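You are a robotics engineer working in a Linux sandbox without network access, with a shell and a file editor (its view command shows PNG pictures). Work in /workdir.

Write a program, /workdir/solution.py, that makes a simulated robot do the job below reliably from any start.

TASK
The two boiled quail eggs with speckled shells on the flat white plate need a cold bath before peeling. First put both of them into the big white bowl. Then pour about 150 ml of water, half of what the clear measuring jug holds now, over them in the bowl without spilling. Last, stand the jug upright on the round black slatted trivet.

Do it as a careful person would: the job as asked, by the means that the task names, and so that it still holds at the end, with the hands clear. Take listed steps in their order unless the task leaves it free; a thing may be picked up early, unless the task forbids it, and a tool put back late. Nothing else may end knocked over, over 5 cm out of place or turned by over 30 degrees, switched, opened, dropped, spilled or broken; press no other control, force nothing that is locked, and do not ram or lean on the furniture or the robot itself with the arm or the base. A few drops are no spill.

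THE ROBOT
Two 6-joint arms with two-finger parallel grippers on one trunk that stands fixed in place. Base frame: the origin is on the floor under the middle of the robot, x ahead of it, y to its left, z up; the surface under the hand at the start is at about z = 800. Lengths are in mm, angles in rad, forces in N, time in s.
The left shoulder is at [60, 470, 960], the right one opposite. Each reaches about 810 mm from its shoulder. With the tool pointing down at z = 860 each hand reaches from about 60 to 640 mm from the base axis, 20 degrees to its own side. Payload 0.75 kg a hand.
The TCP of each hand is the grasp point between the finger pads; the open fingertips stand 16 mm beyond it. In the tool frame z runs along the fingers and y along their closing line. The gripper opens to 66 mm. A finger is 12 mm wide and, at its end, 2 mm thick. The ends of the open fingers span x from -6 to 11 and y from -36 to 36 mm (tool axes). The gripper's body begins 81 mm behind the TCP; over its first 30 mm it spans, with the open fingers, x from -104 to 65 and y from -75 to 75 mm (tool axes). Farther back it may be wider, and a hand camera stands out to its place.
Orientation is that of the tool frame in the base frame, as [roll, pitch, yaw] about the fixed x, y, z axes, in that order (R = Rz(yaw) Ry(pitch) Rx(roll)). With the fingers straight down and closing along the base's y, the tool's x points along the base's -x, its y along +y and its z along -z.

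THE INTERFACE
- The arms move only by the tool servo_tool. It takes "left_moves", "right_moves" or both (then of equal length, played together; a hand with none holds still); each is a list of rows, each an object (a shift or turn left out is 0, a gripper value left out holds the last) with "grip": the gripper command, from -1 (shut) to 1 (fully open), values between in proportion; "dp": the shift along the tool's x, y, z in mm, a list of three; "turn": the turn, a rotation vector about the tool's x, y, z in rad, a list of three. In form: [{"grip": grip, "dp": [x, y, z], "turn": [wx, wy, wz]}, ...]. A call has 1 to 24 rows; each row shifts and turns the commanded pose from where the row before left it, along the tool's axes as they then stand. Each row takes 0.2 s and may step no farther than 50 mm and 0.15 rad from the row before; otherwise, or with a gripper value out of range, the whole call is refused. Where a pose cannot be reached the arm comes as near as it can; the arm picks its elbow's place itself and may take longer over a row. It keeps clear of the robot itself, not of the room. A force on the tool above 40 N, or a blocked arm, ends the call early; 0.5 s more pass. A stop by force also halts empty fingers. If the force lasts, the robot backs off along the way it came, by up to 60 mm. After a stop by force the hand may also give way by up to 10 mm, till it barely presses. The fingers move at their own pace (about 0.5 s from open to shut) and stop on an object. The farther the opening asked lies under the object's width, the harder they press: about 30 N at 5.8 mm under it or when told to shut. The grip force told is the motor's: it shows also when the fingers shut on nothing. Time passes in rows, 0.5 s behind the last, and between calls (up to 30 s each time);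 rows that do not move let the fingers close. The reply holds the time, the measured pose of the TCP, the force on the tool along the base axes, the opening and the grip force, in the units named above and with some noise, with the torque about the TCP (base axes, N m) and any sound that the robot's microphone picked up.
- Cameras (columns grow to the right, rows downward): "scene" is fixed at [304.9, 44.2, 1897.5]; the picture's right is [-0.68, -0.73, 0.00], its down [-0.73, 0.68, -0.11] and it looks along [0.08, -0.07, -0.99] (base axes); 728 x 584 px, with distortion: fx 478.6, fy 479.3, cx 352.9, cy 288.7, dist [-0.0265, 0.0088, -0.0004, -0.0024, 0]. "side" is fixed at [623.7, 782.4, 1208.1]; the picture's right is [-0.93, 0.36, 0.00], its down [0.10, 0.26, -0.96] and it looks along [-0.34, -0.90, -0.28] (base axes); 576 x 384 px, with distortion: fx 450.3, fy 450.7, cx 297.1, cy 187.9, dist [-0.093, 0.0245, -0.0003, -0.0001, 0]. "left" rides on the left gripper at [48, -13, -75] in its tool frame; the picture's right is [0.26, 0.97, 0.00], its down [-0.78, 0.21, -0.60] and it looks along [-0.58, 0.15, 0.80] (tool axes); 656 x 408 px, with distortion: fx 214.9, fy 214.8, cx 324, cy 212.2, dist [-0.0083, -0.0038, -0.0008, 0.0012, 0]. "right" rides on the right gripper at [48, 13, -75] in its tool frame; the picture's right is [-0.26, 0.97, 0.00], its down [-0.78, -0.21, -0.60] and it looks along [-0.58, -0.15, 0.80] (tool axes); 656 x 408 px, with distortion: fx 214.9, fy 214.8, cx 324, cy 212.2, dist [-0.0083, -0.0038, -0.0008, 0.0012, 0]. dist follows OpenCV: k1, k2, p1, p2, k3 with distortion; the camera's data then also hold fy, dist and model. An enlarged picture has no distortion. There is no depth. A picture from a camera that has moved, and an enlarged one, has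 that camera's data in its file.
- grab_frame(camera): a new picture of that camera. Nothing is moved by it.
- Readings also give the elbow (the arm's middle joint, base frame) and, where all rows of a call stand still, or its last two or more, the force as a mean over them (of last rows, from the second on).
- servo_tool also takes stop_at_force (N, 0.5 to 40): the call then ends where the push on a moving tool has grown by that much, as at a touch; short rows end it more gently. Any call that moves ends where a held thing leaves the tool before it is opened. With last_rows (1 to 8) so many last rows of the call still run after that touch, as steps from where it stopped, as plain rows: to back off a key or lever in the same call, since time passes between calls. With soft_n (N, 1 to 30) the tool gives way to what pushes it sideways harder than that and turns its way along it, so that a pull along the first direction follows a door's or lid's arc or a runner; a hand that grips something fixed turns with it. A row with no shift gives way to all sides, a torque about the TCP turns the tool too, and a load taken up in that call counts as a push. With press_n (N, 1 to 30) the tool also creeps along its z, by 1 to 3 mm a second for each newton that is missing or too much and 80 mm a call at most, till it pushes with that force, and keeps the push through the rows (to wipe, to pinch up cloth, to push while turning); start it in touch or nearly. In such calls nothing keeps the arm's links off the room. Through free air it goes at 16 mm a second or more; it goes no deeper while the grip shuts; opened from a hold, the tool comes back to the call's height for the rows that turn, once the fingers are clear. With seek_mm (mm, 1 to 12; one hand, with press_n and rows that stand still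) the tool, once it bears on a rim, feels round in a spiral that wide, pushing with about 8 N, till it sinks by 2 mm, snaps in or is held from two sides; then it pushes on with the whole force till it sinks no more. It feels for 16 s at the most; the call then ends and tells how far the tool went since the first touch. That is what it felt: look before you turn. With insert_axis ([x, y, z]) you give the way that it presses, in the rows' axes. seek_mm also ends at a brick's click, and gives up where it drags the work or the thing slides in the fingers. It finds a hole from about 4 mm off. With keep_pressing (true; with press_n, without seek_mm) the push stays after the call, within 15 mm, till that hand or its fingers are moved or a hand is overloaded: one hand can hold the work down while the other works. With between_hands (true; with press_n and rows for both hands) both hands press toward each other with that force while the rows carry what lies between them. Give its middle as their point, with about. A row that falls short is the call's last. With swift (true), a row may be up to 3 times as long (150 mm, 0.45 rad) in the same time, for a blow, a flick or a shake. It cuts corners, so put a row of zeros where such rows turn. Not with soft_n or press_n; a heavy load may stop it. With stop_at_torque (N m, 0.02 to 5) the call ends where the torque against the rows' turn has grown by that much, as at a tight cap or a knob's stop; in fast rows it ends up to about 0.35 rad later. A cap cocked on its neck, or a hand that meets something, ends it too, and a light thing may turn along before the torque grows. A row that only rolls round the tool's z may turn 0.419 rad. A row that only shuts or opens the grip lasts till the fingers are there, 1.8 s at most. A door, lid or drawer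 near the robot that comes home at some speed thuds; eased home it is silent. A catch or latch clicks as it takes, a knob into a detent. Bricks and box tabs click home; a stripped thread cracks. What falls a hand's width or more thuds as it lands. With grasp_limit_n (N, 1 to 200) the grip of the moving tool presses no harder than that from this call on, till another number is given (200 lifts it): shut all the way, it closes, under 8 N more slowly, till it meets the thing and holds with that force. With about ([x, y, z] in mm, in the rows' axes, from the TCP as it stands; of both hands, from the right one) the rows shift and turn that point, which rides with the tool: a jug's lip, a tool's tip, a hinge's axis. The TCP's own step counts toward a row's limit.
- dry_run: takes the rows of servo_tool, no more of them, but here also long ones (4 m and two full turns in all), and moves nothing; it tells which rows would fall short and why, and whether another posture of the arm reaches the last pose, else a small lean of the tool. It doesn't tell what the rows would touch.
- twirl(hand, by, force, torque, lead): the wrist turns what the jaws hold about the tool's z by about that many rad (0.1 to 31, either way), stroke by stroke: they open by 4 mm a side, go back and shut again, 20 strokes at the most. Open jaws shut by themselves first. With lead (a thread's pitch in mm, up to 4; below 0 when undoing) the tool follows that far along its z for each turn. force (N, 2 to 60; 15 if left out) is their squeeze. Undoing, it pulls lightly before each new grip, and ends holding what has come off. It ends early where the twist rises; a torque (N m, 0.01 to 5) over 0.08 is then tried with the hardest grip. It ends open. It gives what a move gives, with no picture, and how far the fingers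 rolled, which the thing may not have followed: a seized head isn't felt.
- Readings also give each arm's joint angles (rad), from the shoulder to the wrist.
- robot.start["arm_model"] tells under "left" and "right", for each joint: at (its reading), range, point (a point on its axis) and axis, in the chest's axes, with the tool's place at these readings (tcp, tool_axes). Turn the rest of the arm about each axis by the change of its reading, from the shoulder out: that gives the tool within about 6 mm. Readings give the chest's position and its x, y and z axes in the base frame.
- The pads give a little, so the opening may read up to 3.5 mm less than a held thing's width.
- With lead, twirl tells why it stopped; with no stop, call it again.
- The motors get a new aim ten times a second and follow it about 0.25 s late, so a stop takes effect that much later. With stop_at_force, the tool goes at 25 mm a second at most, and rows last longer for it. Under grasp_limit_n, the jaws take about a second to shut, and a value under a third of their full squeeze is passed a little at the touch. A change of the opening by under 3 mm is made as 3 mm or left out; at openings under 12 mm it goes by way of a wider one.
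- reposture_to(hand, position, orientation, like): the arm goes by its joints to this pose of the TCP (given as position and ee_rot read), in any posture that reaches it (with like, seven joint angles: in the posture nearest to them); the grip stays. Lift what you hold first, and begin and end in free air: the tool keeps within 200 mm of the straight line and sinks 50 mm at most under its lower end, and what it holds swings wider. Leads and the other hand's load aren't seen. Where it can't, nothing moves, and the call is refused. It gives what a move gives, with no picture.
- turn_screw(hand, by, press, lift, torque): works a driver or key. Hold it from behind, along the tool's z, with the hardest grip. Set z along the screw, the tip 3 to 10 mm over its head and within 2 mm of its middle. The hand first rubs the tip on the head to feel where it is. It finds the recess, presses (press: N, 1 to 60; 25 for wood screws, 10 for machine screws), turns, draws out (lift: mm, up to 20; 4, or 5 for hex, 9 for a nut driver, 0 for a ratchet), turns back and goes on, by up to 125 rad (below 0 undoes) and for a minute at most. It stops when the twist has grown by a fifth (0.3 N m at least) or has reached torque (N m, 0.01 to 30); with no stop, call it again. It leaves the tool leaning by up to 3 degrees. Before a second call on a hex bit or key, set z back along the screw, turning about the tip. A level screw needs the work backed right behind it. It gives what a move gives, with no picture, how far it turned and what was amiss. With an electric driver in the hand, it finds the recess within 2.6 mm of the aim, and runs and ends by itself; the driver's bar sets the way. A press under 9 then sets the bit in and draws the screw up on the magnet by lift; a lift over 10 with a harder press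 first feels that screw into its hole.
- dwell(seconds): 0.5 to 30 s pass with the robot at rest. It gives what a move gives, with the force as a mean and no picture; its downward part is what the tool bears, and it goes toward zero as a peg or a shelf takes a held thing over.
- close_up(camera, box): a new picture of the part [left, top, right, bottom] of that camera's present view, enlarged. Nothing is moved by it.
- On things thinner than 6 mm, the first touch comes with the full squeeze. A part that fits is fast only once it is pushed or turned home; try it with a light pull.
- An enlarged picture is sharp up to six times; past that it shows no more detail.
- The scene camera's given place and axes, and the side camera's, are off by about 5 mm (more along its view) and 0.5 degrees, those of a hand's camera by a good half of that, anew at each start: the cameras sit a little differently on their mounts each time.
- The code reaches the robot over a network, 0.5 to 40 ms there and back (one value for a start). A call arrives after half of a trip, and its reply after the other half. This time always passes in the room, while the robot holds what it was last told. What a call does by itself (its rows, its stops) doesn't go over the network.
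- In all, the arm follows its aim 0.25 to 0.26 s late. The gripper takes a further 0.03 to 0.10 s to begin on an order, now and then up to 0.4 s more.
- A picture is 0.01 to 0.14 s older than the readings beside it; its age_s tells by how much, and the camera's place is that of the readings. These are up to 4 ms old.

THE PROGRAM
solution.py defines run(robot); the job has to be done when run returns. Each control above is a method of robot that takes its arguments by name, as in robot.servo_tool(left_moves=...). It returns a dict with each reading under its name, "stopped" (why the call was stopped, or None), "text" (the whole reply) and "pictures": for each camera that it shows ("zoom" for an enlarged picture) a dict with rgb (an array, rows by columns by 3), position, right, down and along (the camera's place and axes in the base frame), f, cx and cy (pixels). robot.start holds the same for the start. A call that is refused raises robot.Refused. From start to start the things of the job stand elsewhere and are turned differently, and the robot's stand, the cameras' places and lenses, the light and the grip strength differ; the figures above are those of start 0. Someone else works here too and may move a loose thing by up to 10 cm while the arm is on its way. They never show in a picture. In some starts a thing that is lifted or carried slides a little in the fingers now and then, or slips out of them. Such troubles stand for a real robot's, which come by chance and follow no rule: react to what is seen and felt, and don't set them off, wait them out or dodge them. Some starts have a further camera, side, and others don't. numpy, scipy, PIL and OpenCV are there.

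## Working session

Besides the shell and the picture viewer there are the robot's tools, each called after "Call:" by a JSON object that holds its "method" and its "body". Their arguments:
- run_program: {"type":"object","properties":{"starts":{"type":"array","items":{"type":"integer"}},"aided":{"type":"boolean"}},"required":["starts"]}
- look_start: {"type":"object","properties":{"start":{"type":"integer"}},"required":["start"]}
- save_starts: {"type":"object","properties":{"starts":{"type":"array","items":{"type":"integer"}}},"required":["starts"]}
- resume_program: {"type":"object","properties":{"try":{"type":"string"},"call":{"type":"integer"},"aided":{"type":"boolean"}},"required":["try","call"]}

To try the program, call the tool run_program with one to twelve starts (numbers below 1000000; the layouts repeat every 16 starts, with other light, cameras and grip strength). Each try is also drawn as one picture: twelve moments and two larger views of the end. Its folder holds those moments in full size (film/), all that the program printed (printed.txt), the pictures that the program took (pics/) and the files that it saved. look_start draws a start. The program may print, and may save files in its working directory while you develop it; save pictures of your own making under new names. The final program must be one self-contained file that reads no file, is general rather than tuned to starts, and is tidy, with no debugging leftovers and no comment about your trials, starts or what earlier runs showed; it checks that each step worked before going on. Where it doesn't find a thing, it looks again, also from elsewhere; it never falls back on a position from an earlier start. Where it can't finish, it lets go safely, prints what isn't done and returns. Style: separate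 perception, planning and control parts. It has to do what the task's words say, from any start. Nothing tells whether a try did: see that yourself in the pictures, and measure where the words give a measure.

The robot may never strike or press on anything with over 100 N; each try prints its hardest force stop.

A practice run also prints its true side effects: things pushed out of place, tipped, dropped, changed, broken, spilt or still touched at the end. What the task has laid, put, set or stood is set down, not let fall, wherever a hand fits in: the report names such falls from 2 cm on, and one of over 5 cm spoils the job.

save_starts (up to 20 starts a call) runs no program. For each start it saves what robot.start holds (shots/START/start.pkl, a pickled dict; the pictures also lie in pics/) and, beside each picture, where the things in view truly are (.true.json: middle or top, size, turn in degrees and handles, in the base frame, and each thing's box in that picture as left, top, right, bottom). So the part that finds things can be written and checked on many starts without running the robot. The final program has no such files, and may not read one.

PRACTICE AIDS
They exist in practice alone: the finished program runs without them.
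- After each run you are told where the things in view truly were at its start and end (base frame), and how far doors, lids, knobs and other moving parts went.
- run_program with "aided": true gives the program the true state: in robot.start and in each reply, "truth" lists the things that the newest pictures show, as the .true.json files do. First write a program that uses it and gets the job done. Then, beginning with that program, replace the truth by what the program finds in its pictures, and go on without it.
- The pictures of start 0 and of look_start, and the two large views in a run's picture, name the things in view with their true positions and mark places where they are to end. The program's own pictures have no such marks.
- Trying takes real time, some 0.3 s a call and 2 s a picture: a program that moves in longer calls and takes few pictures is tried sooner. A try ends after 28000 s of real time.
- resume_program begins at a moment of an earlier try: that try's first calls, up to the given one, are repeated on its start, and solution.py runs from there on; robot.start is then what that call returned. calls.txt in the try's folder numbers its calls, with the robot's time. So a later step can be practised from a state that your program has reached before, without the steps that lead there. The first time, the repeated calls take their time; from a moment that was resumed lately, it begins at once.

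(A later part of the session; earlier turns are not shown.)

```bash
cd /workdir/dev; cat src/40_control.py
```

```text
# ---------------------------------------------------------------------------------------------
# Control
# ---------------------------------------------------------------------------------------------

class Trouble(Exception):
    """A step did not go as planned; the robot has to look again before it goes on."""


class Camera:
    """Takes pictures and finds the things of the job in them."""

    def __init__(self, robot, name, put_right=lambda view: view):
        self.robot, self.name, self.put_right = robot, name, put_right
        self.view = View(robot.start['pictures'][name])

    def look(self):
        self.view = self.put_right(View(self.robot.grab_frame(camera=self.name)['pictures'][self.name]))
        return self.view

    def zoom(self, centre, radius):
        box = self.view.box_around(circle(centre, radius, 16))
        return self.put_right(View(self.robot.close_up(camera=self.name, box=box)['pictures']['zoom']))

    def trivet(self):
        found = (fit_trivet(self.zoom(guess, 125), guess) for guess in trivet_guesses(self.view))
        return next((trivet for trivet in found if trivet is not None), None)

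    def jug(self, trivet):
        for guess in jug_guesses(self.view):
            if trivet is not None and span(guess, trivet) < TRIVET_RADIUS:
                guess = level_with(self.view, guess, TRIVET_TOP + JUG_HEIGHT)
            jug = fit_jug(self.zoom(guess, 115), guess)
            if jug is not None:
                return jug
        return None

    def eggs(self, world):
        """The eggs in the bowl, on the plate and, if some are still missing, on the counter nearby."""
        eggs = []
        for dish, floor, radius in ((world.bowl, BOWL_FLOOR, 70), (world.plate, PLATE_FLOOR, 88)):
            if dish is not None:
                middle = at_height(dish, floor + EGG_WIDTH / 2)
                eggs += find_eggs(self.zoom(middle, 110), middle, radius)
        if len(eggs) < EGG_COUNT and world.plate is not None:
            for guess in loose_egg_guesses(self.view, world.plate):
                if gap_to(guess[None], obstacles(world))[0] > -25:
                    eggs += find_eggs(self.zoom(guess, 80), guess, 25)[:1]
        return eggs[:EGG_COUNT]

    def fill_in(self, world, with_eggs):
        """Adds to the world what it still lacks and a new picture shows; tells whether it is complete."""
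        view = self.look()
        if world.bowl is None:
            world.bowl = find_white_disc(view, BOWL_RADIUS, BOWL_RIM)
        if world.plate is None:
            world.plate = find_white_disc(view, PLATE_RADIUS, PLATE_RIM)
        if world.trivet is None:
            world.trivet = self.trivet()
        if world.jug is None:
            world.jug = self.jug(world.trivet)
        if not world.cups:
            world.cups = [cup for cup in find_cups(view) if world.jug is None or span(cup, world.jug[:3, 3]) > 80]
        if with_eggs and len(world.eggs) < EGG_COUNT:
            world.eggs += [egg for egg in self.eggs(world) if all(span(egg.centre, known.centre) > 22 for known in world.eggs)]
        return world.is_laid_out() and (not with_eggs or len(world.eggs) >= EGG_COUNT)


class Arm:
    """One arm. Goals are true poses; `error` (from the hand's camera) and `lag` (from the readings) turn them into commands."""

    def __init__(self, robot, hand):
        self.robot, self.hand = robot, hand
        self.camera = Camera(robot, hand, self.put_right)
        self.note(robot.start)
        self.command = self.reading
        self.error, self.lag = np.zeros(6), np.zeros(6)

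    def note(self, reply):
        axes = Rotation.from_euler('xyz', reply[self.hand + '_ee_rot']).as_matrix()
        self.reading = pose(reply[self.hand + '_position'], axes)
        self.opening = reply[self.hand + '_grip_width']

    @property
    def pose(self):
        """Where the tool is believed to be."""
        return plus(self.reading, self.error)

    @property
    def tcp(self):
        return self.pose[:3, 3]

    def put_right(self, view):
        """A picture of the hand's camera with the fingers blanked out, and from where the hand is believed to be."""
        for side in (-1, 1):
            view.hide(transform(self.reading, finger_points(self.opening, side)[:-4]))
        view.move(self.pose @ np.linalg.inv(self.reading))
        return view

    def correct(self, motion):
        """Takes over an error that the hand's last picture has shown."""
        self.error = difference(motion @ self.pose, self.reading)
        self.camera.view.move(motion)

    def sight_dish(self, centre, radius):
        """Corrects the hand by a look at a dish; tells whether the dish was there."""
        motion = sight_dish(self.camera.look(), self.tcp, centre, radius)
        if motion is not None:
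            self.correct(motion)
        return motion is not None

    def send(self, rows, **options):
        reply = self.robot.servo_tool(**{self.hand + '_moves': rows}, **options)
        self.note(reply)
        if reply['stopped'] or 'out of reach' in reply['text']:
            self.command, self.lag = self.reading, np.zeros(6)
            raise Trouble(f'the {self.hand} arm: {reply["stopped"] or "a pose was out of reach"}')

    def follow(self, goals, step=40.0, turn=0.13):
        """Moves through the poses, at most `step` and `turn` a row."""
        commands = [self.command]
        for goal in goals:
            commands += line(commands[-1], within_reach(self.hand, plus(plus(goal, -self.error), self.lag)), step, turn)
        moves = [np.linalg.inv(a) @ b for a, b in zip(commands, commands[1:])]
        rows = [{'dp': move[:3, 3].tolist(), 'turn': rotation_vector(move[:3, :3]).tolist()} for move in moves]
        for first in range(0, len(rows), 24):
            self.send(rows[first:first + 24])
        self.command = commands[-1]

    def miss(self, goal):
        return difference(goal, self.pose)

    def take_up(self, goal, gain=0.8):
        """Adds to later commands what the soft joints have left the tool short of the goal."""
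        limit = np.array([22, 22, 26, 0.09, 0.09, 0.09])
        self.lag = np.clip(self.lag + gain * self.miss(goal), -limit, limit)

    def reach(self, goal, step=15.0, stages=1, tries=1):
        """Goes straight to the goal in stages, making up for the lag after each, and tries again while it is off."""
        length = np.linalg.norm(goal[:3, 3] - self.tcp)
        for stage in line(self.pose, goal, length / stages + 1e-3, np.inf)[:-1] + tries * [goal]:
            self.follow([stage], step, 0.07)
            off = np.linalg.norm(self.miss(stage)[:3])
            self.take_up(stage)
            if stage is goal and off < 2.5:
                break

    def rise(self, goal, step=20.0):
        """Goes up; the lag then lies the other way than on the way down."""
        self.lag = np.array([0, 0, 8.0, 0, 0, 0])
        self.reach(goal, step)

    def travel(self, goal, world):
        """Takes the empty hand through free air to a pose."""
        if self.tcp[2] < EGG_CARRY_HEIGHT - 20:
            self.rise(over(self.pose, EGG_CARRY_HEIGHT))
        self.error, self.lag = np.zeros(6), np.zeros(6)
        way = joint_way(self.hand, self.command, goal, hand_points(self.hand, FULL_OPENING), obstacles(world))
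        if way is None:
            raise Trouble(f'the {self.hand} arm has no free way')
        self.follow(way, 48, 0.145)

    def open_to(self, opening):
        self.send([{'grip': 2 * opening / FULL_OPENING - 1}])

    def close(self, force):
        self.send([{'grip': -1.0}], grasp_limit_n=force)
        self.wait(0.5)

    def wait(self, seconds):
        self.note(self.robot.dwell(seconds=seconds))

    def holds_egg(self):
        return 18 < self.opening < 36

    def holds_handle(self):
        return 5 < self.opening < 17


class Job:
    """Looks, takes the next step, and looks again, until all is done."""

    def __init__(self, robot):
        self.arms = {hand: Arm(robot, hand) for hand in SHOULDERS}
        self.overhead = Camera(robot, 'scene')
        self.world = World()
        self.content = jug_content(USUAL_LEVEL)
        self.poured, self.blind_tilt = 0.0, DRY_TILT + 0.26

    @property
    def wanted(self):
        """Midway between the amount that the task names and half of what the jug was seen to hold."""
        return (PORTION + np.clip(self.content / 2, 0.85 * PORTION, 1.15 * PORTION)) / 2

    def eggs_are_in(self):
        return self.poured > 0 or sum(map(self.world.in_bowl, self.world.eggs)) >= EGG_COUNT

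    def needs_water(self):
        return self.poured < self.wanted - 15

    def jug_is_on_trivet(self):
        world = self.world
        return world.jug is not None and world.trivet is not None and span(world.jug[:3, 3], world.trivet) < 32

    def undone(self):
        steps = {'the eggs are not both in the bowl': self.world.bowl is None or not self.eggs_are_in(),
                 'the water is not poured': self.needs_water(),
                 'the jug is not on the trivet': not self.jug_is_on_trivet()}
        return [step for step, is_open in steps.items() if is_open]

    def do(self):
        for _ in range(16):
            try:
                self.survey()
                if not self.undone():
                    break
                self.move_jug() if self.eggs_are_in() else self.move_egg()
            except Trouble as trouble:
                print(f'Looking again, because {trouble}.')
        with suppress(Trouble):
            self.park()

    # Looking

    def park(self):
        for arm in self.arms.values():
            if np.linalg.norm(arm.reading[:3, 3] - park_pose(arm.hand)[:3, 3]) > 30:
                arm.travel(park_pose(arm.hand), self.world)

    def vantage_points(self, world):
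        """The overhead camera, twice, and then each hand's camera from above the counter."""
        yield from 2 * [self.overhead]
        for arm in self.arms.values():
            arm.open_to(FULL_OPENING)
            for lookout in lookout_poses(arm.hand):
                arm.travel(lookout, world)
                if world.dish_near(arm.tcp):
                    arm.sight_dish(*world.dish_near(arm.tcp))
                yield arm.camera
            self.park()

    def survey(self):
        """Finds everything anew, with the hands out of the way."""
        self.park()
        world = World()
        for camera in self.vantage_points(world):
            if camera.fill_in(world, with_eggs=not self.poured):
                break
        self.world = world
        self.park()
        if not world.is_laid_out():
            raise Trouble('not everything could be found')
        if self.poured:
            self.measure_water()

    def measure_water(self):
        water = water_in_bowl(self.overhead.zoom(self.world.bowl, 135), self.world.bowl)
        if water is None:
            raise Trouble('the bowl is not to be seen where it was')
        self.poured = water or self.poured

    def follow_up(self):
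        """Sees from overhead whether the bowl or the trivet has been moved, while a hand is busy."""
        world, view = self.world, self.overhead.look()
        bowl = find_white_disc(view, BOWL_RADIUS, BOWL_RIM, near=world.bowl)
        trivet = fit_trivet(self.overhead.zoom(world.trivet, 210), world.trivet, 120)
        moved = False
        if bowl is not None and span(bowl, world.bowl) > 8:
            world.bowl, world.eggs, moved = bowl, [Egg(egg.centre + bowl - world.bowl, egg.yaw) for egg in world.eggs], True
        if trivet is not None and span(trivet, world.trivet) > 8:
            world.trivet, moved = trivet, True
        return moved

    # The eggs

    def move_egg(self):
        plan = plan_egg(self.world)
        if plan is None:
            raise Trouble('no egg that is left can be found and reached')
        hand, egg, (heading, pitch) = plan
        arm = self.arms[hand]
        origin = self.pick_egg(arm, egg, heading, pitch)
        for _ in range(3):
            try:
                return self.put_egg_in_bowl(arm)
            except Trouble as trouble:
                if not arm.holds_egg():
                    raise
                print(f'Looking again, because {trouble}.')
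                self.carry_egg(arm, over(origin, EGG_CARRY_HEIGHT))
                self.follow_up()
        self.lay_egg(arm, origin)

    def egg_seen(self, view, egg, within):
        eggs = [found for found in find_eggs(view, egg.centre, 45) if span(found.centre, egg.centre) < within]
        if not eggs:
            raise Trouble('the egg is no longer where it was')
        return min(eggs, key=lambda found: span(found.centre, egg.centre))

    def pick_egg(self, arm, egg, heading, pitch):
        """Lifts an egg and gives the pose at which it was taken."""
        centre, radius = self.world.dish_near(egg.centre)
        arm.open_to(EGG_OPENING)
        arm.travel(look_from(arm.hand, egg_pose(nearer_to(egg.centre, centre, 50), heading, pitch), centre), self.world)
        if not arm.sight_dish(centre, radius):
            raise Trouble('the dish is not under the hand')
        if span(egg.centre, centre) > 80:
            arm.reach(over(egg_pose(egg.centre, heading, pitch), EGG_CARRY_HEIGHT), 30)
            arm.camera.look()
        egg = self.egg_seen(arm.camera.view, egg, 22)
        try:
            arm.reach(shifted(egg_pose(egg.centre, heading, pitch), 42 * UP), stages=2)
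            low = egg_pose(self.egg_seen(arm.camera.look(), egg, 15).centre, heading, pitch)
            arm.reach(shifted(low, 24 * UP), 8, tries=2)
            arm.reach(low, 6, stages=2)
            arm.close(EGG_SQUEEZE)
        finally:
            arm.rise(over(arm.pose, EGG_CARRY_HEIGHT))
        if not arm.holds_egg():
            raise Trouble('the egg is not in the fingers')
        return low

    def carry_egg(self, arm, goal):
        if arm.tcp[2] < EGG_CARRY_HEIGHT - 20:
            arm.rise(over(arm.pose, EGG_CARRY_HEIGHT))
        way = joint_way(arm.hand, arm.pose, goal, hand_points(arm.hand, EGG_WIDTH), obstacles(self.world))
        if way is None:
            raise Trouble('there is no free way for the egg')
        arm.follow(way, 25)
        if not arm.holds_egg():
            raise Trouble('the egg has slipped out')

    def put_egg_in_bowl(self, arm):
        places = egg_place_options(self.world, arm.hand)
        if not places:
            raise Trouble('the bowl is out of reach')
        low = places[0][1]
        self.carry_egg(arm, look_from(arm.hand, low, self.world.bowl))
        if not arm.sight_dish(self.world.bowl, BOWL_RADIUS):
            raise Trouble('the bowl is not under the hand')
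        self.lay_egg(arm, low)

    def lay_egg(self, arm, low):
        arm.reach(shifted(low, 20 * UP), 12, stages=4)
        arm.reach(shifted(low, 2 * UP), 6, stages=2, tries=2)
        arm.open_to(EGG_RELEASE)
        arm.rise(over(low, EGG_CARRY_HEIGHT))

    # The jug

    def move_jug(self):
        """Takes the jug, pours if the plan says so, and stands it down again."""
        world, eye = self.world, self.overhead.view.eye
        leg = JugPlanner(world, eye).plan(self.needs_water())[1]
        if leg is None:
            raise Trouble('the jug cannot be reached or brought to its place')
        arm, grasp = self.arms[leg.grasp.hand], leg.grasp
        self.take_jug(arm, grasp)
        for _ in range(4):
            try:
                if leg.heading is not None:
                    self.pour(arm, grasp, leg.heading)
                return self.stand_jug(arm, leg)
            except Trouble as trouble:
                if not arm.holds_handle():
                    raise
                print(f'Looking again, because {trouble}.')
                self.hold_upright(arm, grasp)
                self.follow_up()
                leg = JugPlanner(world, eye).plan_on(grasp, arm.pose, self.needs_water())[1]
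                if leg is None:
                    break
        self.stand_jug(arm, Leg(grasp, None, world.jug, CARRY_HEIGHT))

    def see_jug(self, arm, afresh):
        level = level_for(self.content - self.poured)
        found = sight_jug(arm.camera.look(), arm.tcp, self.world.jug, level, afresh)
        if found is None:
            raise Trouble('the jug is not to be seen where it was')
        arm.correct(found[0])
        if not (afresh or self.poured):
            self.content = jug_content(found[1])

    def take_jug(self, arm, grasp):
        jug = self.world.jug
        above, ready, pinch = grasp.approach(jug)
        arm.open_to(grasp.OPENING)
        arm.travel(grasp.viewpoint(self.world), self.world)
        self.see_jug(arm, afresh=True)
        arm.reach(above, 25)
        try:
            arm.reach(ready, 20, tries=2)
            self.see_jug(arm, afresh=False)
            arm.reach(pinch, 8, stages=3, tries=2)
            arm.close(200)
            if not arm.holds_handle():
                raise Trouble('the handle is not in the fingers')
        except Trouble:
            self.let_go(arm, grasp, jug)
            raise
        arm.lag = np.array([0, 0, 12.0, 0, 0, 0])
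        arm.reach(lifted(grasp, jug, jug[2, 3] + 35), 6)
        arm.reach(lifted(grasp, jug), 15)

    def let_go(self, arm, grasp, jug):
        ready = grasp.approach(jug)[1]
        arm.open_to(grasp.OPENING)
        arm.lag = np.array([0, 0, 6.0, 0, 0, 0])
        arm.reach(ready, 10, stages=2)
        arm.reach(shifted(ready, 50 * UP), 25)

    def hold_upright(self, arm, grasp):
        jug = arm.pose @ np.linalg.inv(grasp.in_jug(SAG))
        arm.rise(lifted(grasp, pose(jug[:3, 3], rot('z', bearing(jug[:3, 0])))), 12)

    def carry_jug(self, arm, grasp, goal):
        way = carry_way(self.world, grasp, arm.pose, goal)[1] or swing(arm.hand, arm.pose, goal)
        arm.follow(eased(way, 16, 0.07))
        arm.take_up(goal)
        if not arm.holds_handle():
            raise Trouble('the jug has slipped out')

    def pour(self, arm, grasp, heading):
        """Tips the jug by small steps until the bowl shows the wanted amount."""
        def tipped(start, end):
            tilts = np.linspace(start, end, int(abs(end - start) / 0.05) + 2)[1:]
            return [pouring_pose(self.world.bowl, heading, tilt) @ grasp.in_jug(SAG) for tilt in tilts]

        self.carry_jug(arm, grasp, tipped(0, 0)[-1])
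        self.measure_water()
        tilt, first = 0.0, DRY_TILT + self.poured / POURED_PER_RAD
        try:
            for goal in np.linspace(0, first, 4)[1:]:
                way, tilt = tipped(tilt, goal), goal
                arm.follow(way)
                arm.take_up(way[-1])
            for _ in range(60):
                before = self.poured
                self.measure_water()
                missing, rise = self.wanted - self.poured, self.poured - before
                if missing < 4:
                    break
                if tilt > (STEEPEST_TILT if self.poured else self.blind_tilt):
                    self.blind_tilt = min(tilt + 0.05, STEEPEST_TILT)
                    raise Trouble('the bowl is not seen to fill')
                if missing > 3 * rise:
                    step = np.clip(0.3 * missing / POURED_PER_RAD, 0.008, 0.025)
                    way, tilt = tipped(tilt, tilt + step), tilt + step
                    arm.follow(way)
                arm.wait(1.8)
        finally:
            arm.lag[2] += 6
            arm.follow(tipped(tilt, 0))
        arm.take_up(tipped(0, 0)[-1])
        self.measure_water()
        if self.needs_water():
            raise Trouble('there is too little water in the bowl')

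    def see_held_jug(self, arm, grasp):
        """Corrects the hand by where the overhead camera sees the rim of the jug in it."""
        rim = transform(arm.pose @ np.linalg.inv(grasp.in_jug(SAG)), JUG_HEIGHT * UP)[0]
        clearness, seen = find_rim(self.overhead.zoom(rim, 115), rim, 40)
        if clearness > 0.25:
            arm.error[:3] += seen - rim

    def stand_jug(self, arm, leg):
        """Carries the jug to its rest and lowers it until the hand no longer follows."""
        grasp, rest = leg.grasp, leg.rest
        if self.follow_up():
            raise Trouble('something has been moved')
        self.carry_jug(arm, grasp, lifted(grasp, rest, leg.height))
        if self.follow_up():
            raise Trouble('something has been moved')
        arm.reach(lifted(grasp, rest, rest[2, 3] + 45), 12, stages=2)
        self.see_held_jug(arm, grasp)
        arm.reach(lifted(grasp, rest, rest[2, 3] + 30), 8, tries=3)
        for height in np.arange(24, -36, -4):
            goal = lifted(grasp, rest, rest[2, 3] + height)
            arm.follow([goal], 2)
            if arm.miss(goal)[2] < -8:
                break
        else:
            raise Trouble('the jug has found nothing to stand on')
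        self.let_go(arm, grasp, arm.pose @ np.linalg.inv(grasp.in_jug(SAG)))


def run(robot):
    job = Job(robot)
    job.do()
    print('Not done: ' + '; '.join(job.undone()) if job.undone() else f'Done, with about {job.poured:.0f} ml in the bowl.')
```

```bash
cd /workdir/dev; cat src/20_perception.py
```

```text
# ---------------------------------------------------------------------------------------------
# Perception
# ---------------------------------------------------------------------------------------------

WORK_MIDDLE, WORK_HALF = np.array([520.0, 0.0, 0.0]), (330, 680)


class View:
    """A picture and its camera. What is hidden or outside the picture reads as NaN."""

    def __init__(self, picture):
        self.rgb = np.array(picture['rgb'], np.float32)
        self.eye = np.array(picture['position'], float)
        u, _, vt = np.linalg.svd(np.array([picture[k] for k in ('right', 'down', 'along')], float).T)
        self.axes = u @ vt
        self.focal = np.array([picture['f'], picture.get('fy', picture['f'])], float)
        self.middle = np.array([picture['cx'], picture['cy']], float)
        self.dist = picture.get('dist', np.zeros(5))
        self.size = np.array(self.rgb.shape[1::-1])

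    @property
    def tone(self):
        return np.log(self.rgb.mean(2) + 10)

    @property
    def yellow(self):
        return np.log(self.rgb[..., :2].mean(2) + 20) - np.log(self.rgb[..., 2] + 20)

    @property
    def cyan(self):
        return np.log(self.rgb[..., 1:].mean(2) + 20) - np.log(self.rgb[..., 0] + 20)

    def project(self, points):
        local = (points - self.eye) @ self.axes
        flat = local[..., :2] / np.maximum(local[..., 2:], 1.0)
        x, y = flat[..., 0], flat[..., 1]
        k1, k2, p1, p2, k3 = self.dist
        r2 = np.minimum(x * x + y * y, 4.0)
        gain = 1 + r2 * (k1 + r2 * (k2 + r2 * k3))
        bent = np.stack([x * gain + 2 * p1 * x * y + p2 * (r2 + 2 * x * x),
                         y * gain + 2 * p2 * x * y + p1 * (r2 + 2 * y * y)], -1)
        return bent * self.focal + self.middle

    def move(self, motion):
        self.eye, self.axes = transform(motion, self.eye)[0], motion[:3, :3] @ self.axes

    def pixels_per_mm(self, point):
        return self.focal[0] / ((point - self.eye) @ self.axes[:, 2])

    def box_around(self, points):
        """The part of the picture that holds the points, in the picture's own proportions."""
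        pixels = self.project(points)
        low, high = pixels.min(0), pixels.max(0)
        half = min(((high - low) / self.size).max(), 1.0) * self.size / 2
        middle = np.clip((low + high) / 2, half, self.size - half)
        return [int(v) for v in (*(middle - half), *(middle + half))]

    def hide(self, points):
        """Blanks out the convex body that has these corners."""
        hull = cv2.convexHull(np.clip(self.project(points), -1e4, 1e4).astype(np.int32))
        mask = cv2.fillConvexPoly(np.zeros(self.rgb.shape[:2], np.uint8), hull, 1)
        grow = 2 * int(self.focal[0] / 45) + 1
        self.rgb[cv2.dilate(mask, np.ones((grow, grow), np.uint8)) > 0] = np.nan


def sample(image, pixels):
    return map_coordinates(image, [pixels[..., 1], pixels[..., 0]], order=1, cval=np.nan)


def blur(image, sigma):
    return cv2.GaussianBlur(image, (0, 0), max(sigma, 0.3))


class Chart:
    """A level plane as it looks from straight above, on a grid in mm."""

    def __init__(self, view, image, centre, half, step):
        xs, ys = (np.arange(-h, h + step / 2, step) for h in np.broadcast_to(half, 2))
        self.step = step
        self.points = centre + np.stack([*np.meshgrid(xs, ys, indexing='ij'), np.zeros((len(xs), len(ys)))], -1)
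        self.image = sample(blur(image, 0.4 * step * view.pixels_per_mm(centre)), view.project(self.points))

    def rings(self, radii, rate, count=60):
        """For each cell the mean, over all directions, of `rate` of the values found at those distances."""
        pad = int(max(radii) / self.step) + 2
        wide = np.pad(self.image, pad, constant_values=np.nan)
        rows, columns = self.image.shape
        total = np.zeros_like(self.image)
        for way in direction(angles(count))[:, :2]:
            cells = pad + np.rint(np.outer(radii, way) / self.step).astype(int)
            total += np.nan_to_num(rate(*(wide[i:i + rows, j:j + columns] for i, j in cells)))
        return total / count

    def peaks(self, score, apart, count):
        """The best places as (score, point), no two of them nearer than `apart`."""
        score, found = np.nan_to_num(score, nan=-np.inf), []
        for _ in range(count):
            cell = np.unravel_index(score.argmax(), score.shape)
            found.append((score[cell], self.points[cell]))
            score = np.where(span(self.points, self.points[cell]) < apart, -np.inf, score)
        return found


def brighter_inside(limit):
    return lambda inner, outer: np.clip((inner - outer) / limit, -0.5, 1)


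def bright_line(limit):
    return lambda inner, middle, outer: np.clip((middle - np.maximum(inner, outer)) / limit, -0.3, 1)


def normals_of(pixels):
    """Unit normals of a curve in a picture; outward for one that runs anticlockwise as seen from above."""
    along = np.gradient(pixels, axis=0)
    return np.stack([-along[:, 1], along[:, 0]], -1) / (np.linalg.norm(along, axis=-1, keepdims=True) + 1e-9)


def balanced(kernel):
    """The kernel with its positive and its negative part each scaled to a sum of one."""
    return kernel / np.where(kernel > 0, kernel[kernel > 0].sum(), -kernel[kernel < 0].sum())


TAPS = np.linspace(-3, 3, 19)
EDGE_KERNELS = {'drop': balanced(-TAPS * np.exp(-TAPS ** 2 / 2)), 'line': balanced((1 - TAPS ** 2) * np.exp(-TAPS ** 2 / 2))}


def trace(image, pixels, reach, width, kind):
    """Looks across a curve for a 'drop' in brightness or a bright 'line'.

    Gives the best place by each point, the curve's normal there and the contrast (NaN where hidden).
    """
    normals = normals_of(pixels)
    step = width / 3
    offsets = np.arange(-int(reach / step) - 9, int(reach / step) + 10) * step
    profile = sample(image, pixels[:, None] + offsets[:, None] * normals[:, None])
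    response = correlate1d(profile, EDGE_KERNELS[kind], axis=1)[:, 9:-9]
    best = np.nan_to_num(response, nan=-np.inf).argmax(1)
    contrast = np.where(np.isnan(response[:, response.shape[1] // 2]), np.nan, response[np.arange(len(best)), best])
    return pixels + offsets[9 + best, None] * normals, normals, contrast


@dataclass
class Fit:
    """A fitted shape: its parameters and, curve by curve, how many points it has, has in view and has on an edge."""
    values: np.ndarray
    points: np.ndarray
    seen: np.ndarray
    hits: np.ndarray

    def in_view(self):
        return self.seen.sum() / self.points.sum()

    def matched(self, curves=slice(None)):
        return self.hits[curves].sum() / max(self.seen[curves].sum(), 1)


def fit_curves(view, curves, kinds, start, spread, reaches, width, contrast):
    """Fits the parameters of `curves`, which gives curves in space, to edges of the given kinds in a picture.

    `spread` is how far each parameter may stray; `reaches` (how far to look, pass by pass) and `width`
    (the blur of an edge) are in mm.
    """
    start, spread = np.array(start, float), np.array(spread, float)
    values, scale = start, view.pixels_per_mm(curves(start)[0].mean(0))
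    width, tone = max(width * scale, 0.8), view.tone
    for reach in reaches:
        traces = [trace(tone, view.project(curve), reach * scale, width, kind) for curve, kind in zip(curves(values), kinds)]
        found, normals, strength = (np.concatenate(part) for part in zip(*traces))
        good, slack = strength > contrast, max(reach * scale / 6, width / 2)

        def misses(trial):
            return good * np.nan_to_num(((view.project(np.vstack(curves(trial))) - found) * normals).sum(1)) / slack

        def residuals(trial):
            miss = misses(trial)
            return np.r_[np.sign(miss) * np.sqrt(np.log1p(miss * miss)), (trial - start) / spread]

        values = least_squares(residuals, values, x_scale=spread, max_nfev=25).x
    points = np.array([len(part[0]) for part in traces])
    seen, hits = np.add.reduceat([np.isfinite(strength), good & (abs(misses(values)) < 2)], np.cumsum(points) - points, 1, int)
    return Fit(values, points, seen, hits)


def find_white_disc(view, radius, height, near=None):
    """The middle of the rim of a white dish, or None."""
    centre, half = (WORK_MIDDLE, WORK_HALF) if near is None else (near, radius + 150)
    chart = Chart(view, view.tone, at_height(centre, height), half, 3.0)
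    white = np.nanpercentile(chart.image, 98)
    score = chart.rings([radius - 6, radius + 6], brighter_inside(0.4))
    for ring in (0.55, 0.85):
        score += chart.rings([ring * radius], lambda tone: np.clip(tone - white + 0.45, -0.5, 0.1), 24)
    for _, point in chart.peaks(score, radius / 2, 2):
        fit = fit_curves(view, lambda v: [circle(point + v, radius)], ['drop'], (0, 0, 0), (20, 20, 6), (10, 5, 4), 2, 0.2)
        inside = sample(view.tone, view.project(circle(point, 0.8 * radius)))
        if fit.in_view() * fit.matched() > 0.4 and abs(fit.values[2]) < 30 and np.nanpercentile(inside, 65) > white - 0.4:
            return level_with(view, point + fit.values, height)
    return None


def level_with(view, point, height):
    """The point at that height which the camera sees in the same place."""
    return view.eye + (point - view.eye) * (height - view.eye[2]) / (point[2] - view.eye[2])


def find_cups(view):
    """The middles of the rims of the cups that stand about."""
    chart = Chart(view, np.log(view.rgb.max(2) + 10), at_height(WORK_MIDDLE, CUP_RIM), WORK_HALF, 2.5)
    score = chart.rings([CUP_RADIUS - 3, CUP_RADIUS + 6], brighter_inside(0.8))
    return [point for value, point in chart.peaks(score, 90, 4) if value > 0.55]


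def slat_waves(chart):
    """The chart's fine detail times a wave of the slats' pitch, for each direction in turn."""
    filled = np.where(np.isnan(chart.image), np.nanmedian(chart.image), chart.image)
    detail = np.clip(filled - blur(filled, 9 / chart.step), -0.2, 0.2)
    for way in direction(np.linspace(0, np.pi, 45, endpoint=False)):
        yield detail * np.exp(2j * np.pi * (chart.points @ way) / SLAT_PITCH)


def trivet_guesses(view):
    """Places with stripes of the trivet's pitch, the likeliest first."""
    chart = Chart(view, view.tone, at_height(WORK_MIDDLE, TRIVET_TOP), WORK_HALF, 3.0)
    score = np.max([np.hypot(blur(wave.real, 13), blur(wave.imag, 13)) for wave in slat_waves(chart)], axis=0)
    score[chart.points[..., 0] < STAND_FRONT + TRIVET_RADIUS] = 0
    return [point for value, point in chart.peaks(score, TRIVET_RADIUS, 3) if value > 0.012]


def fit_trivet(view, guess, reach=40):
    """The middle of the trivet's top from a close picture, by a ring with slats in it; or None."""
    chart = Chart(view, view.tone, guess, TRIVET_RADIUS + reach, 1.0)
    score = sum(chart.rings(TRIVET_RADIUS + np.array([-5, beside]), lambda ring, gap: np.clip((ring - gap) / 0.3, -0.3, 1), 90)
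                for beside in (-12, 2))
    value, point = chart.peaks(score, 1, 1)[0]
    if value < 0.7:
        return None
    inside = Chart(view, view.tone, point, 76, 2.0)
    stripes = max(abs(wave[span(inside.points, point) < 76].mean()) for wave in slat_waves(inside))
    return point if stripes > 0.018 else None


def jug_top_curves(jug):
    """The rim and the two sides of the handle's upper arm."""
    turn, arm = angles(150), np.linspace(-66, -88, 14)
    radius = JUG_RADIUS + SPOUT_LENGTH * np.exp(-(turn / 0.314) ** 2)
    sides = [np.outer(arm[::side], (1, 0, 0)) + (0, side * HANDLE_TOP_WIDTH / 2, HANDLE_TOP) for side in (1, -1)]
    return [transform(jug, curve) for curve in (radius[:, None] * direction(turn) + JUG_HEIGHT * UP, *sides)]


JUG_TOP_KINDS = ('line', 'drop', 'drop')


def jug_guesses(view, foot=COUNTER):
    """Places with a thin bright ring above a pale disc of water, as the middle of the jug's rim."""
    rim = Chart(view, view.tone, at_height(WORK_MIDDLE, foot + JUG_HEIGHT), WORK_HALF, 2.0)
    water = Chart(view, view.tone, at_height(WORK_MIDDLE, foot + 35), WORK_HALF, 2.0)
    disc = water.rings([46, 55], brighter_inside(0.15), 40)
    score = rim.rings(JUG_RADIUS + np.array([-4, 0, 4]), bright_line(0.08)) + 0.5 * cv2.dilate(disc, np.ones((7, 7), np.uint8))
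    return [point for _, point in rim.peaks(score, 50, 5)]


def find_rim(view, guess, reach):
    """How clearly a close picture shows the jug's rim near the guess, and where its middle is."""
    chart = Chart(view, view.tone, guess, JUG_RADIUS + reach + 5, 0.8)
    return chart.peaks(chart.rings(JUG_RADIUS + np.array([-2.4, 0, 2.4]), bright_line(0.08), 90), 1, 1)[0]


def fit_jug(view, guess):
    """The pose of an upright jug from a close picture, given roughly the middle of its rim; or None."""
    foot = find_rim(view, guess, 20)[1] - JUG_HEIGHT * UP
    tone, scale = view.tone, view.pixels_per_mm(guess)

    def evidence(yaw):
        curves = zip(jug_top_curves(pose(foot, rot('z', yaw))), JUG_TOP_KINDS, (0.8, 2.0, 2.0))
        return sum(np.nansum(np.clip(trace(tone, view.project(curve), near * scale, 0.7 * scale, kind)[2], 0, 0.08))
                   for curve, kind, near in curves)

    fit = fit_curves(view, lambda v: jug_top_curves(pose(foot + v[:3], rot('z', v[3]))), JUG_TOP_KINDS,
                     (0, 0, 0, max(angles(120), key=evidence)), (5, 5, 15, 0.2), (2.5, 1.5, 1.5), 0.7, 0.03)
    if fit.in_view() < 0.6 or fit.matched(0) < 0.55:
        return None
    rim = level_with(view, foot + fit.values[:3] + JUG_HEIGHT * UP, guess[2])
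    return pose(rim - JUG_HEIGHT * UP, rot('z', fit.values[3]))


def loose_egg_guesses(view, near):
    """Small bright spots on the dark counter around a place."""
    chart = Chart(view, view.tone, at_height(near, COUNTER + EGG_WIDTH / 2), 380, 2.5)
    score = chart.rings([6, 24], brighter_inside(0.6), 16)
    return [point for value, point in chart.peaks(score, 30, 6) if value > 0.5]


def find_eggs(view, middle, radius):
    """The eggs that lie within `radius` of `middle`, at its height: blobs that are yellower than a dish, or brighter than the counter."""
    chart = Chart(view, view.yellow, middle, radius + 25, 0.7)
    tone = Chart(view, view.tone, middle, radius + 25, 0.7).image
    inside = (span(chart.points, middle) < radius + 12) & np.isfinite(tone)
    if inside.sum() < 2000:
        return []
    ground, brightest = np.percentile(tone[inside], (40, 97))
    if middle[2] > COUNTER + EGG_WIDTH / 2 + 2:
        white = np.percentile(tone[inside], 75)
        tint = blur(chart.image - np.median(chart.image[inside & (tone > white - 0.3)]), 1.0)
        lit = inside & (tone > white - 1.1)
        mask = lit & (tint > max(0.05, 0.5 * np.nanpercentile(tint[lit], 100 - 100 * 500 / lit.sum())))
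    else:
        mask = inside & (tone > ground + max(0.25, 0.4 * (brightest - ground)))
    mask = cv2.morphologyEx(mask.astype(np.uint8), cv2.MORPH_OPEN, np.ones((5, 5), np.uint8))
    eggs = []
    for contour in cv2.findContours(mask, cv2.RETR_EXTERNAL, cv2.CHAIN_APPROX_NONE)[0]:
        body = cv2.fillConvexPoly(np.zeros_like(mask), cv2.convexHull(contour), 1) > 0
        eggs += eggs_in_blob(view, chart.points[body], chart.step)
    return eggs


def eggs_in_blob(view, points, step):
    """No egg, one egg or two that touch, from the cells of a blob."""
    centre = points.mean(0)
    sight = (centre - view.eye) / np.linalg.norm(centre - view.eye)
    share = len(points) * step ** 2 * abs(sight[2]) / (np.pi / 4 * EGG_LENGTH * EGG_WIDTH)
    slant = direction(bearing(sight))
    upright = (points - centre) - np.outer((points - centre) @ slant, slant) * (1 - abs(sight[2]))
    spreads, axes = np.linalg.eigh(np.cov(upright[:, :2].T) + 1e-3 * np.eye(2))
    if 1.5 < share < 2.8 and spreads[1] > 2 * spreads[0]:
        half = upright[:, :2] @ axes[:, 1] > 0
        return eggs_in_blob(view, points[half], step) + eggs_in_blob(view, points[~half], step)
    return [Egg(centre, bearing(axes[:, 1]))] if 0.45 < share < 1.5 and spreads[1] < 4 * spreads[0] else []


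def water_in_bowl(view, bowl):
    """How much water a close picture shows in the bowl, by its bluish disc; None if the bowl is not in that place."""
    fit = fit_curves(view, lambda v: [circle(bowl + v, BOWL_RADIUS)], ['drop'], (0, 0, 0), (8, 8, 15), (8, 5, 3, 3), 1.2, 0.2)
    middle = bowl + fit.values
    if fit.matched() < 0.3 or span(level_with(view, middle, BOWL_RIM), bowl) > 6:
        return None
    radii = np.arange(46, 96, 0.25)
    depth = BOWL_RIM - np.interp(radii, *np.transpose(BOWL_PROFILE))
    pixels = view.project(middle + radii[:, None] * direction(angles(180))[:, None] - depth[:, None] * UP)
    tone, cyan = sample(view.tone, pixels), sample(blur(view.cyan, 1.0), pixels)
    cyan = cyan[tone[:, radii > 60].min(1) > np.nanpercentile(tone, 90) - 0.9]
    if len(cyan) < 40:
        return None
    tint = np.median(cyan - cyan[:, -20:].mean(1, keepdims=True), axis=0)
    drop = tint[:-10] - tint[10:]
    peak = drop.argmax()
    if drop[peak] < 0.018:
        return 0.0
    near = slice(max(peak - 12, 0), peak + 13)
    edge = np.average(radii[5:-5][near], weights=np.maximum(drop[near] - drop[peak] / 2, 0))
    band, pool = np.interp([edge - 1.7, edge - 11], radii, tint)
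    rippled = edge > 62.5 and band < 1.35 * pool
    return float(np.interp(edge + MENISCUS * rippled, *np.transpose(BOWL_CONTENT)))


HAND_SPREAD = np.array([15, 15, 12, 0.06, 0.06, 0.04])


def hand_error(values, tcp):
    """The motion from where a hand is thought to be to where it is: a shift and a turn about its TCP."""
    return shifted(turned_about(tcp, rotation(values[3:6])), values[:3])


def likely_shifts(view, curves, kinds, reach, count=4):
    """The shifts of the camera, up to `reach`, that best lay the curves on edges of the picture."""
    scale, tone, step = view.pixels_per_mm(curves[0].mean(0)), view.tone, reach / 9
    down, right = np.gradient(blur(tone, 0.7 * step * scale) * scale * step / 0.06)
    ridge = np.nan_to_num(np.clip((blur(tone, 0.7 * scale) - blur(tone, 2 * scale)) / 0.04, 0, 1))
    ridge = blur(cv2.dilate(ridge, np.ones((3, 3))), scale)
    shifts = step * np.array(list(itertools.product(range(-9, 10), range(-9, 10), range(-6, 7))))
    score = -0.004 * (shifts / step ** 2 * shifts).sum(1)
    for curve, kind in zip(curves, kinds):
        pixels, normals = view.project(curve[::2] - shifts[:, None]), normals_of(view.project(curve))[::2]
        drop = -sample(right, pixels) * normals[:, 0] - sample(down, pixels) * normals[:, 1]
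        score += np.nansum(sample(ridge, pixels) if kind == 'line' else np.clip(drop, -0.3, 1), axis=1)
    best = []
    for _ in range(count):
        best.append(shifts[score.argmax()])
        score[np.linalg.norm(shifts - best[-1], axis=1) < 3 * step] = -np.inf
    return best


def sight_dish(view, tcp, centre, radius):
    """The hand's error from its own picture of a white dish whose rim is known; or None."""
    rim = circle(centre, radius, 180)
    fits = [fit_curves(view, lambda v: [transform(np.linalg.inv(hand_error(v, tcp)), rim)], ['drop'],
                       (*shift, 0, 0, 0), HAND_SPREAD, (14, 8, 4, 3), 1.0, 0.25)
            for shift in likely_shifts(view, [rim], ['drop'], 45, 3)]
    fits = [fit for fit in fits if np.linalg.norm(fit.values[:3]) < 38 and np.linalg.norm(fit.values[3:]) < 0.14]
    fit = max(fits, key=lambda fit: fit.hits.sum(), default=None)
    return hand_error(fit.values, tcp) if fit and fit.in_view() > 0.3 and fit.matched() > 0.65 else None


def cone_outline(eye, low, high, count):
    """The left side, the right side and the near foot of an upright cone, given by (radius, height) at its ends."""
    radius, height = np.linspace(low, high, count).T[..., None]
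    at_eye = low[0] + (high[0] - low[0]) * (eye[2] - low[1]) / (high[1] - low[1])
    half = np.arccos(np.clip(at_eye / np.hypot(*eye[:2]), -1, 1))
    left, right = (radius * direction(bearing(eye) + side * half) + height * UP for side in (-1, 1))
    return left[::-1], right, low[0] * direction(bearing(eye) + np.linspace(-half, half, 2 * count)) + low[1] * UP


def jug_curves(jug, eye, level):
    """The edges that an upright jug shows to an eye nearby: those of its top, of the handle's bar and of the water."""
    eye = transform(np.linalg.inv(jug), eye)[0]
    bar, section = np.array([-HANDLE_RADIUS, 0, 0]), np.array([HANDLE_THICKNESS / 2, HANDLE_WIDTH / 2, 1])
    sides = [bar + section * side for side in cone_outline((eye - bar) / section, (1, HANDLE_END + 8), (1, 110), 24)[:2]]
    arc = np.linspace(-1, 1, 7)[:, None]
    end = bar + 4 * np.sin(arc) * direction(bearing(eye - bar) + np.pi / 2) + (HANDLE_END + 4 - 4 * np.cos(arc)) * UP
    handle = [curve - np.outer(curve[:, 2] - PINCH_HEIGHT, (0.05, 0, 0)) for curve in (*sides, end)]
    wall = cone_outline(eye, (JUG_FLOOR_RADIUS, JUG_FLOOR), (water_radius(level), level), 14)
    shores = [water_radius(level) * direction(bearing(eye) + turn) + level * UP
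              for turn in (np.linspace(1.2, -1.2, 28), np.pi + np.linspace(-1.4, 1.4, 24))]
    return jug_top_curves(jug) + [transform(jug, curve) for curve in (*handle, *wall, *shores)]


JUG_KINDS, HANDLE_CURVES = JUG_TOP_KINDS + 8 * ('drop',), slice(1, 6)


def sight_jug(view, tcp, jug, level, afresh):
    """The hand's error and the water's level from the hand's picture of the jug; or None.

    Unless it is asked to search afresh, it takes the error to be small.
    """
    def curves(values):
        return jug_curves(np.linalg.inv(hand_error(values, tcp)) @ jug, view.eye, values[6])

    shifts = likely_shifts(view, jug_curves(jug, view.eye, level), JUG_KINDS, 27) if afresh else [np.zeros(3)]
    spread = np.r_[HAND_SPREAD / (2 if afresh else 10), 3]
    fit = max((fit_curves(view, curves, JUG_KINDS, (*shift, 0, 0, 0, level), spread, (6, 4, 3, 2, 2), 0.8, 0.04)
               for shift in shifts), key=lambda fit: fit.hits.sum())
    if fit.in_view() < 0.25 or fit.matched() < 0.5 or fit.matched(HANDLE_CURVES) < 0.4:
        return None
    return hand_error(fit.values, tcp), fit.values[6]


def finger_points(opening, side):
    """Points on one finger's edges in the tool frame."""
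    sections = ((16, 6, 0, 2), (0, 11, 1, 10), (-20, 19, 3, 20), (-40, 27, 5, 27), (-60, 24, 6, 28), (-80, 20, 6, 28))
    return np.array([(2 + x, side * (opening / 2 + y), z)
                     for z, width, inner, outer in sections for x in (-width, width) for y in (inner, outer)], float)
```

```bash
cd /workdir/dev; cat dbg.py mk.py ed.py tr.sh; ls /workdir; ls /workdir/runs 2>/dev/null | tail -30
```

```text
import pickle, traceback, time as _time
np.set_printoptions(precision=2, suppress=True, linewidth=200)
LOG = []; LINES = []
_print = print
def say(*a):
    LINES.append(f'[{sum(not n.startswith("mark") for n, _, _ in LOG) - 1}] ' + ' '.join(str(x) for x in a))
def print(*a):
    _print(*a); say('PRINT', *a)
class Spy:
    def __init__(s, robot):
        s._r = robot; s.start = robot.start; s.Refused = robot.Refused; s.n = 0
        LOG.append(('start', {}, robot.start))
    def __getattr__(s, name):
        f = getattr(s._r, name)
        def call(**kw):
            r = f(**kw); s.n += 1
            LOG.append((name, kw, r))
            if r.get('stopped'): say('   STOP', r['stopped'])
            for l in r.get('text', '').split('\n'):
                if any(k in l for k in ('short', 'sound', 'out of reach')): say('   TEXT', l[:200])
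            return r
        return call
def plain(v):
    if hasattr(v, '__dataclass_fields__'): return {a: plain(b) for a, b in vars(v).items()}
    if isinstance(v, list): return [plain(x) for x in v]
    return v
def mark(tag, **kw): LOG.append(('mark:' + tag, {k: plain(v) for k, v in kw.items()}, {}))
def dump():
    pickle.dump(LOG, open('log.pkl', 'wb')); open('trace.txt', 'w').write('\n'.join(LINES) + '\n')
def true(name):
    return [t for t in LOG[[i for i, x in enumerate(LOG) if not x[0].startswith('mark')][-1]][2].get('truth', []) if name in t['name']]
def traced(cls, name, after=None, before=None):
    f = getattr(cls, name)
    def g(self, *a, **k):
        if before: before(self, *a, **k)
        r = f(self, *a, **k)
        if after: after(self, r, *a, **k)
        return r
    setattr(cls, name, g)
def e6(v): return f'{v[:3].round(1)} {np.degrees(v[3:]).round(1)}'
def legs(found):
    c, l = found
    if l is None: return 'NONE'
    return f'{c:.2f} {l.grasp} pour {None if l.heading is None else round(np.degrees(l.heading))} rest {l.rest[:3, 3].round()} {np.degrees(bearing(l.rest[:3, 0])):.0f} h {l.height}'
def jugs(arm):
    t = true('jug'); g = getattr(arm, 'grasp', None)
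    if not t or g is None or not arm.holds_handle(): return ''
    j = arm.pose @ np.linalg.inv(g.in_jug(SAG)); t = t[0]
    return f'| jug off {(np.array(t["centre"]) - transform(j, np.array([-15, 0, 72.]))[0]).round()} tilt true {t.get("tilt")} bel {np.degrees(np.arccos(j[2, 2])):.1f} dyaw {np.degrees(wrap(np.radians(t["yaw"]) + np.pi - bearing(j[:3, 0]))):.0f}'
traced(Arm, 'correct', lambda s, r, *a: say('  error', s.hand, e6(s.error), 'at', s.tcp.round()))
traced(Arm, 'reach', lambda s, r, goal, *a, **k: say('  reach', goal[:3, 3].round(), 'miss', e6(s.miss(goal)), 'lag', s.lag[:3].round(), 'w', s.opening))
traced(Arm, 'close', lambda s, r, *a: say('  closed', s.opening))
traced(Arm, 'sight_dish', lambda s, r, c, rad: mark('dish', centre=c, radius=rad, ok=r, hand=s.hand))
traced(Job, 'egg_seen', lambda s, r, view, egg, within: say('  egg shift', (r.centre-egg.centre).round(1), round(np.degrees(wrap(2*(r.yaw-egg.yaw))/2))))
traced(Job, 'survey', lambda s, r: (mark('survey', world=s.world), say('SURVEY bowl', s.world.bowl.round(), 'plate', s.world.plate.round(), 'trivet', s.world.trivet.round(), 'jug', s.world.jug[:3, 3].round(), round(np.degrees(bearing(s.world.jug[:3, 0]))), 'eggs', [e.centre[:2].round() for e in s.world.eggs], 'cups', len(s.world.cups))))
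traced(Job, 'pick_egg', before=lambda s, arm, egg, h, p: say('PICK', arm.hand, egg.centre.round(), round(h, 2), p))
traced(Job, 'take_jug', before=lambda s, arm, g: setattr(arm, 'grasp', g))
traced(Job, 'see_jug', lambda s, r, arm, afresh: say('  content', round(s.content)), lambda s, arm, afresh: mark('jug', world=s.world, afresh=afresh, error=arm.error, hand=arm.hand))
traced(Job, 'measure_water', lambda s, r: say('  water', round(s.poured), *[jugs(a) for a in s.arms.values()]), lambda s: mark('water', bowl=s.world.bowl))
traced(Job, 'follow_up', lambda s, r: say('  follow_up', r, *[jugs(a) for a in s.arms.values()]), lambda s: mark('follow', world=s.world))
traced(Job, 'let_go', before=lambda s, arm, g, j: say('  let go at', j[:3, 3].round(), 'lag', arm.lag[:3].round(), jugs(arm)))
traced(Job, 'see_held_jug', lambda s, r, arm, g: say('  held', e6(arm.error), jugs(arm)), lambda s, arm, g: (say('  before', e6(arm.error)), mark('held', jug=arm.pose @ np.linalg.inv(g.in_jug(SAG)))))
traced(JugPlanner, 'plan', lambda s, r, *a: say('PLAN', legs(r)))
traced(JugPlanner, 'plan_on', lambda s, r, *a: say('PLAN ON', legs(r)))
_run = run
def run(robot):
    try: _run(Spy(robot))
    except Exception:
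        traceback.print_exc(); say(traceback.format_exc())
    dump()
import glob,types,sys
def source(): return ''.join(open(f).read() for f in sorted(glob.glob('/workdir/dev/src/*.py')))
def module():
    open('/workdir/dev/sol.py','w').write(source())
    import sol; return sol
if __name__=='__main__':
    s=source()
    for f in sys.argv[1:]: s+='\n\n'+open(f).read()
    open('/workdir/solution.py','w').write(s.rstrip()+'\n')
def sub(path, old, new):
    s=open(path).read(); assert s.count(old)==1,(path,old[:40],s.count(old)); open(path,'w').write(s.replace(old,new))
def between(path, a, b, new):
    s=open(path).read(); i=s.index(a); j=s.index(b,i) if b else len(s); open(path,'w').write(s[:i]+new+s[j:])
H,G,P,L,C=['/workdir/dev/src/'+f for f in ('00_head.py','10_geometry.py','20_perception.py','30_planning.py','40_control.py')]
#!/bin/bash
# tr.sh run [from] [to]: short trace
awk -v a=${2:-0} -v b=${3:-9999} '{n=$1; gsub(/[^0-9]/,"",n); if (n+0>=a && n+0<=b) print}' /workdir/runs/$1/trace.txt | sed 's/array//g; s/\. \+/ /g; s/\.\]/]/g; s/\., */ /g; s/  */ /g; s/\[ /[/g; s/HandleGrasp//; s/hand=//; s/Looking again, because/AGAIN/' | cut -c1-190
dev
pics
runs
shots
solution.py
start0
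005_start14
005_start15
005_start8
005_start9
006_start15
007_start15
008_start15
009_start12
010_start0
010_start1
010_start2
010_start3
011_start0
011_start15
011_start7
012_start7
013_start7
014_start7
015_start7
016_start15
017_start15
018_start15
019_start15
020_start15
021_start1
021_start2
021_start3
021_start4
021_start5
021_start7
```

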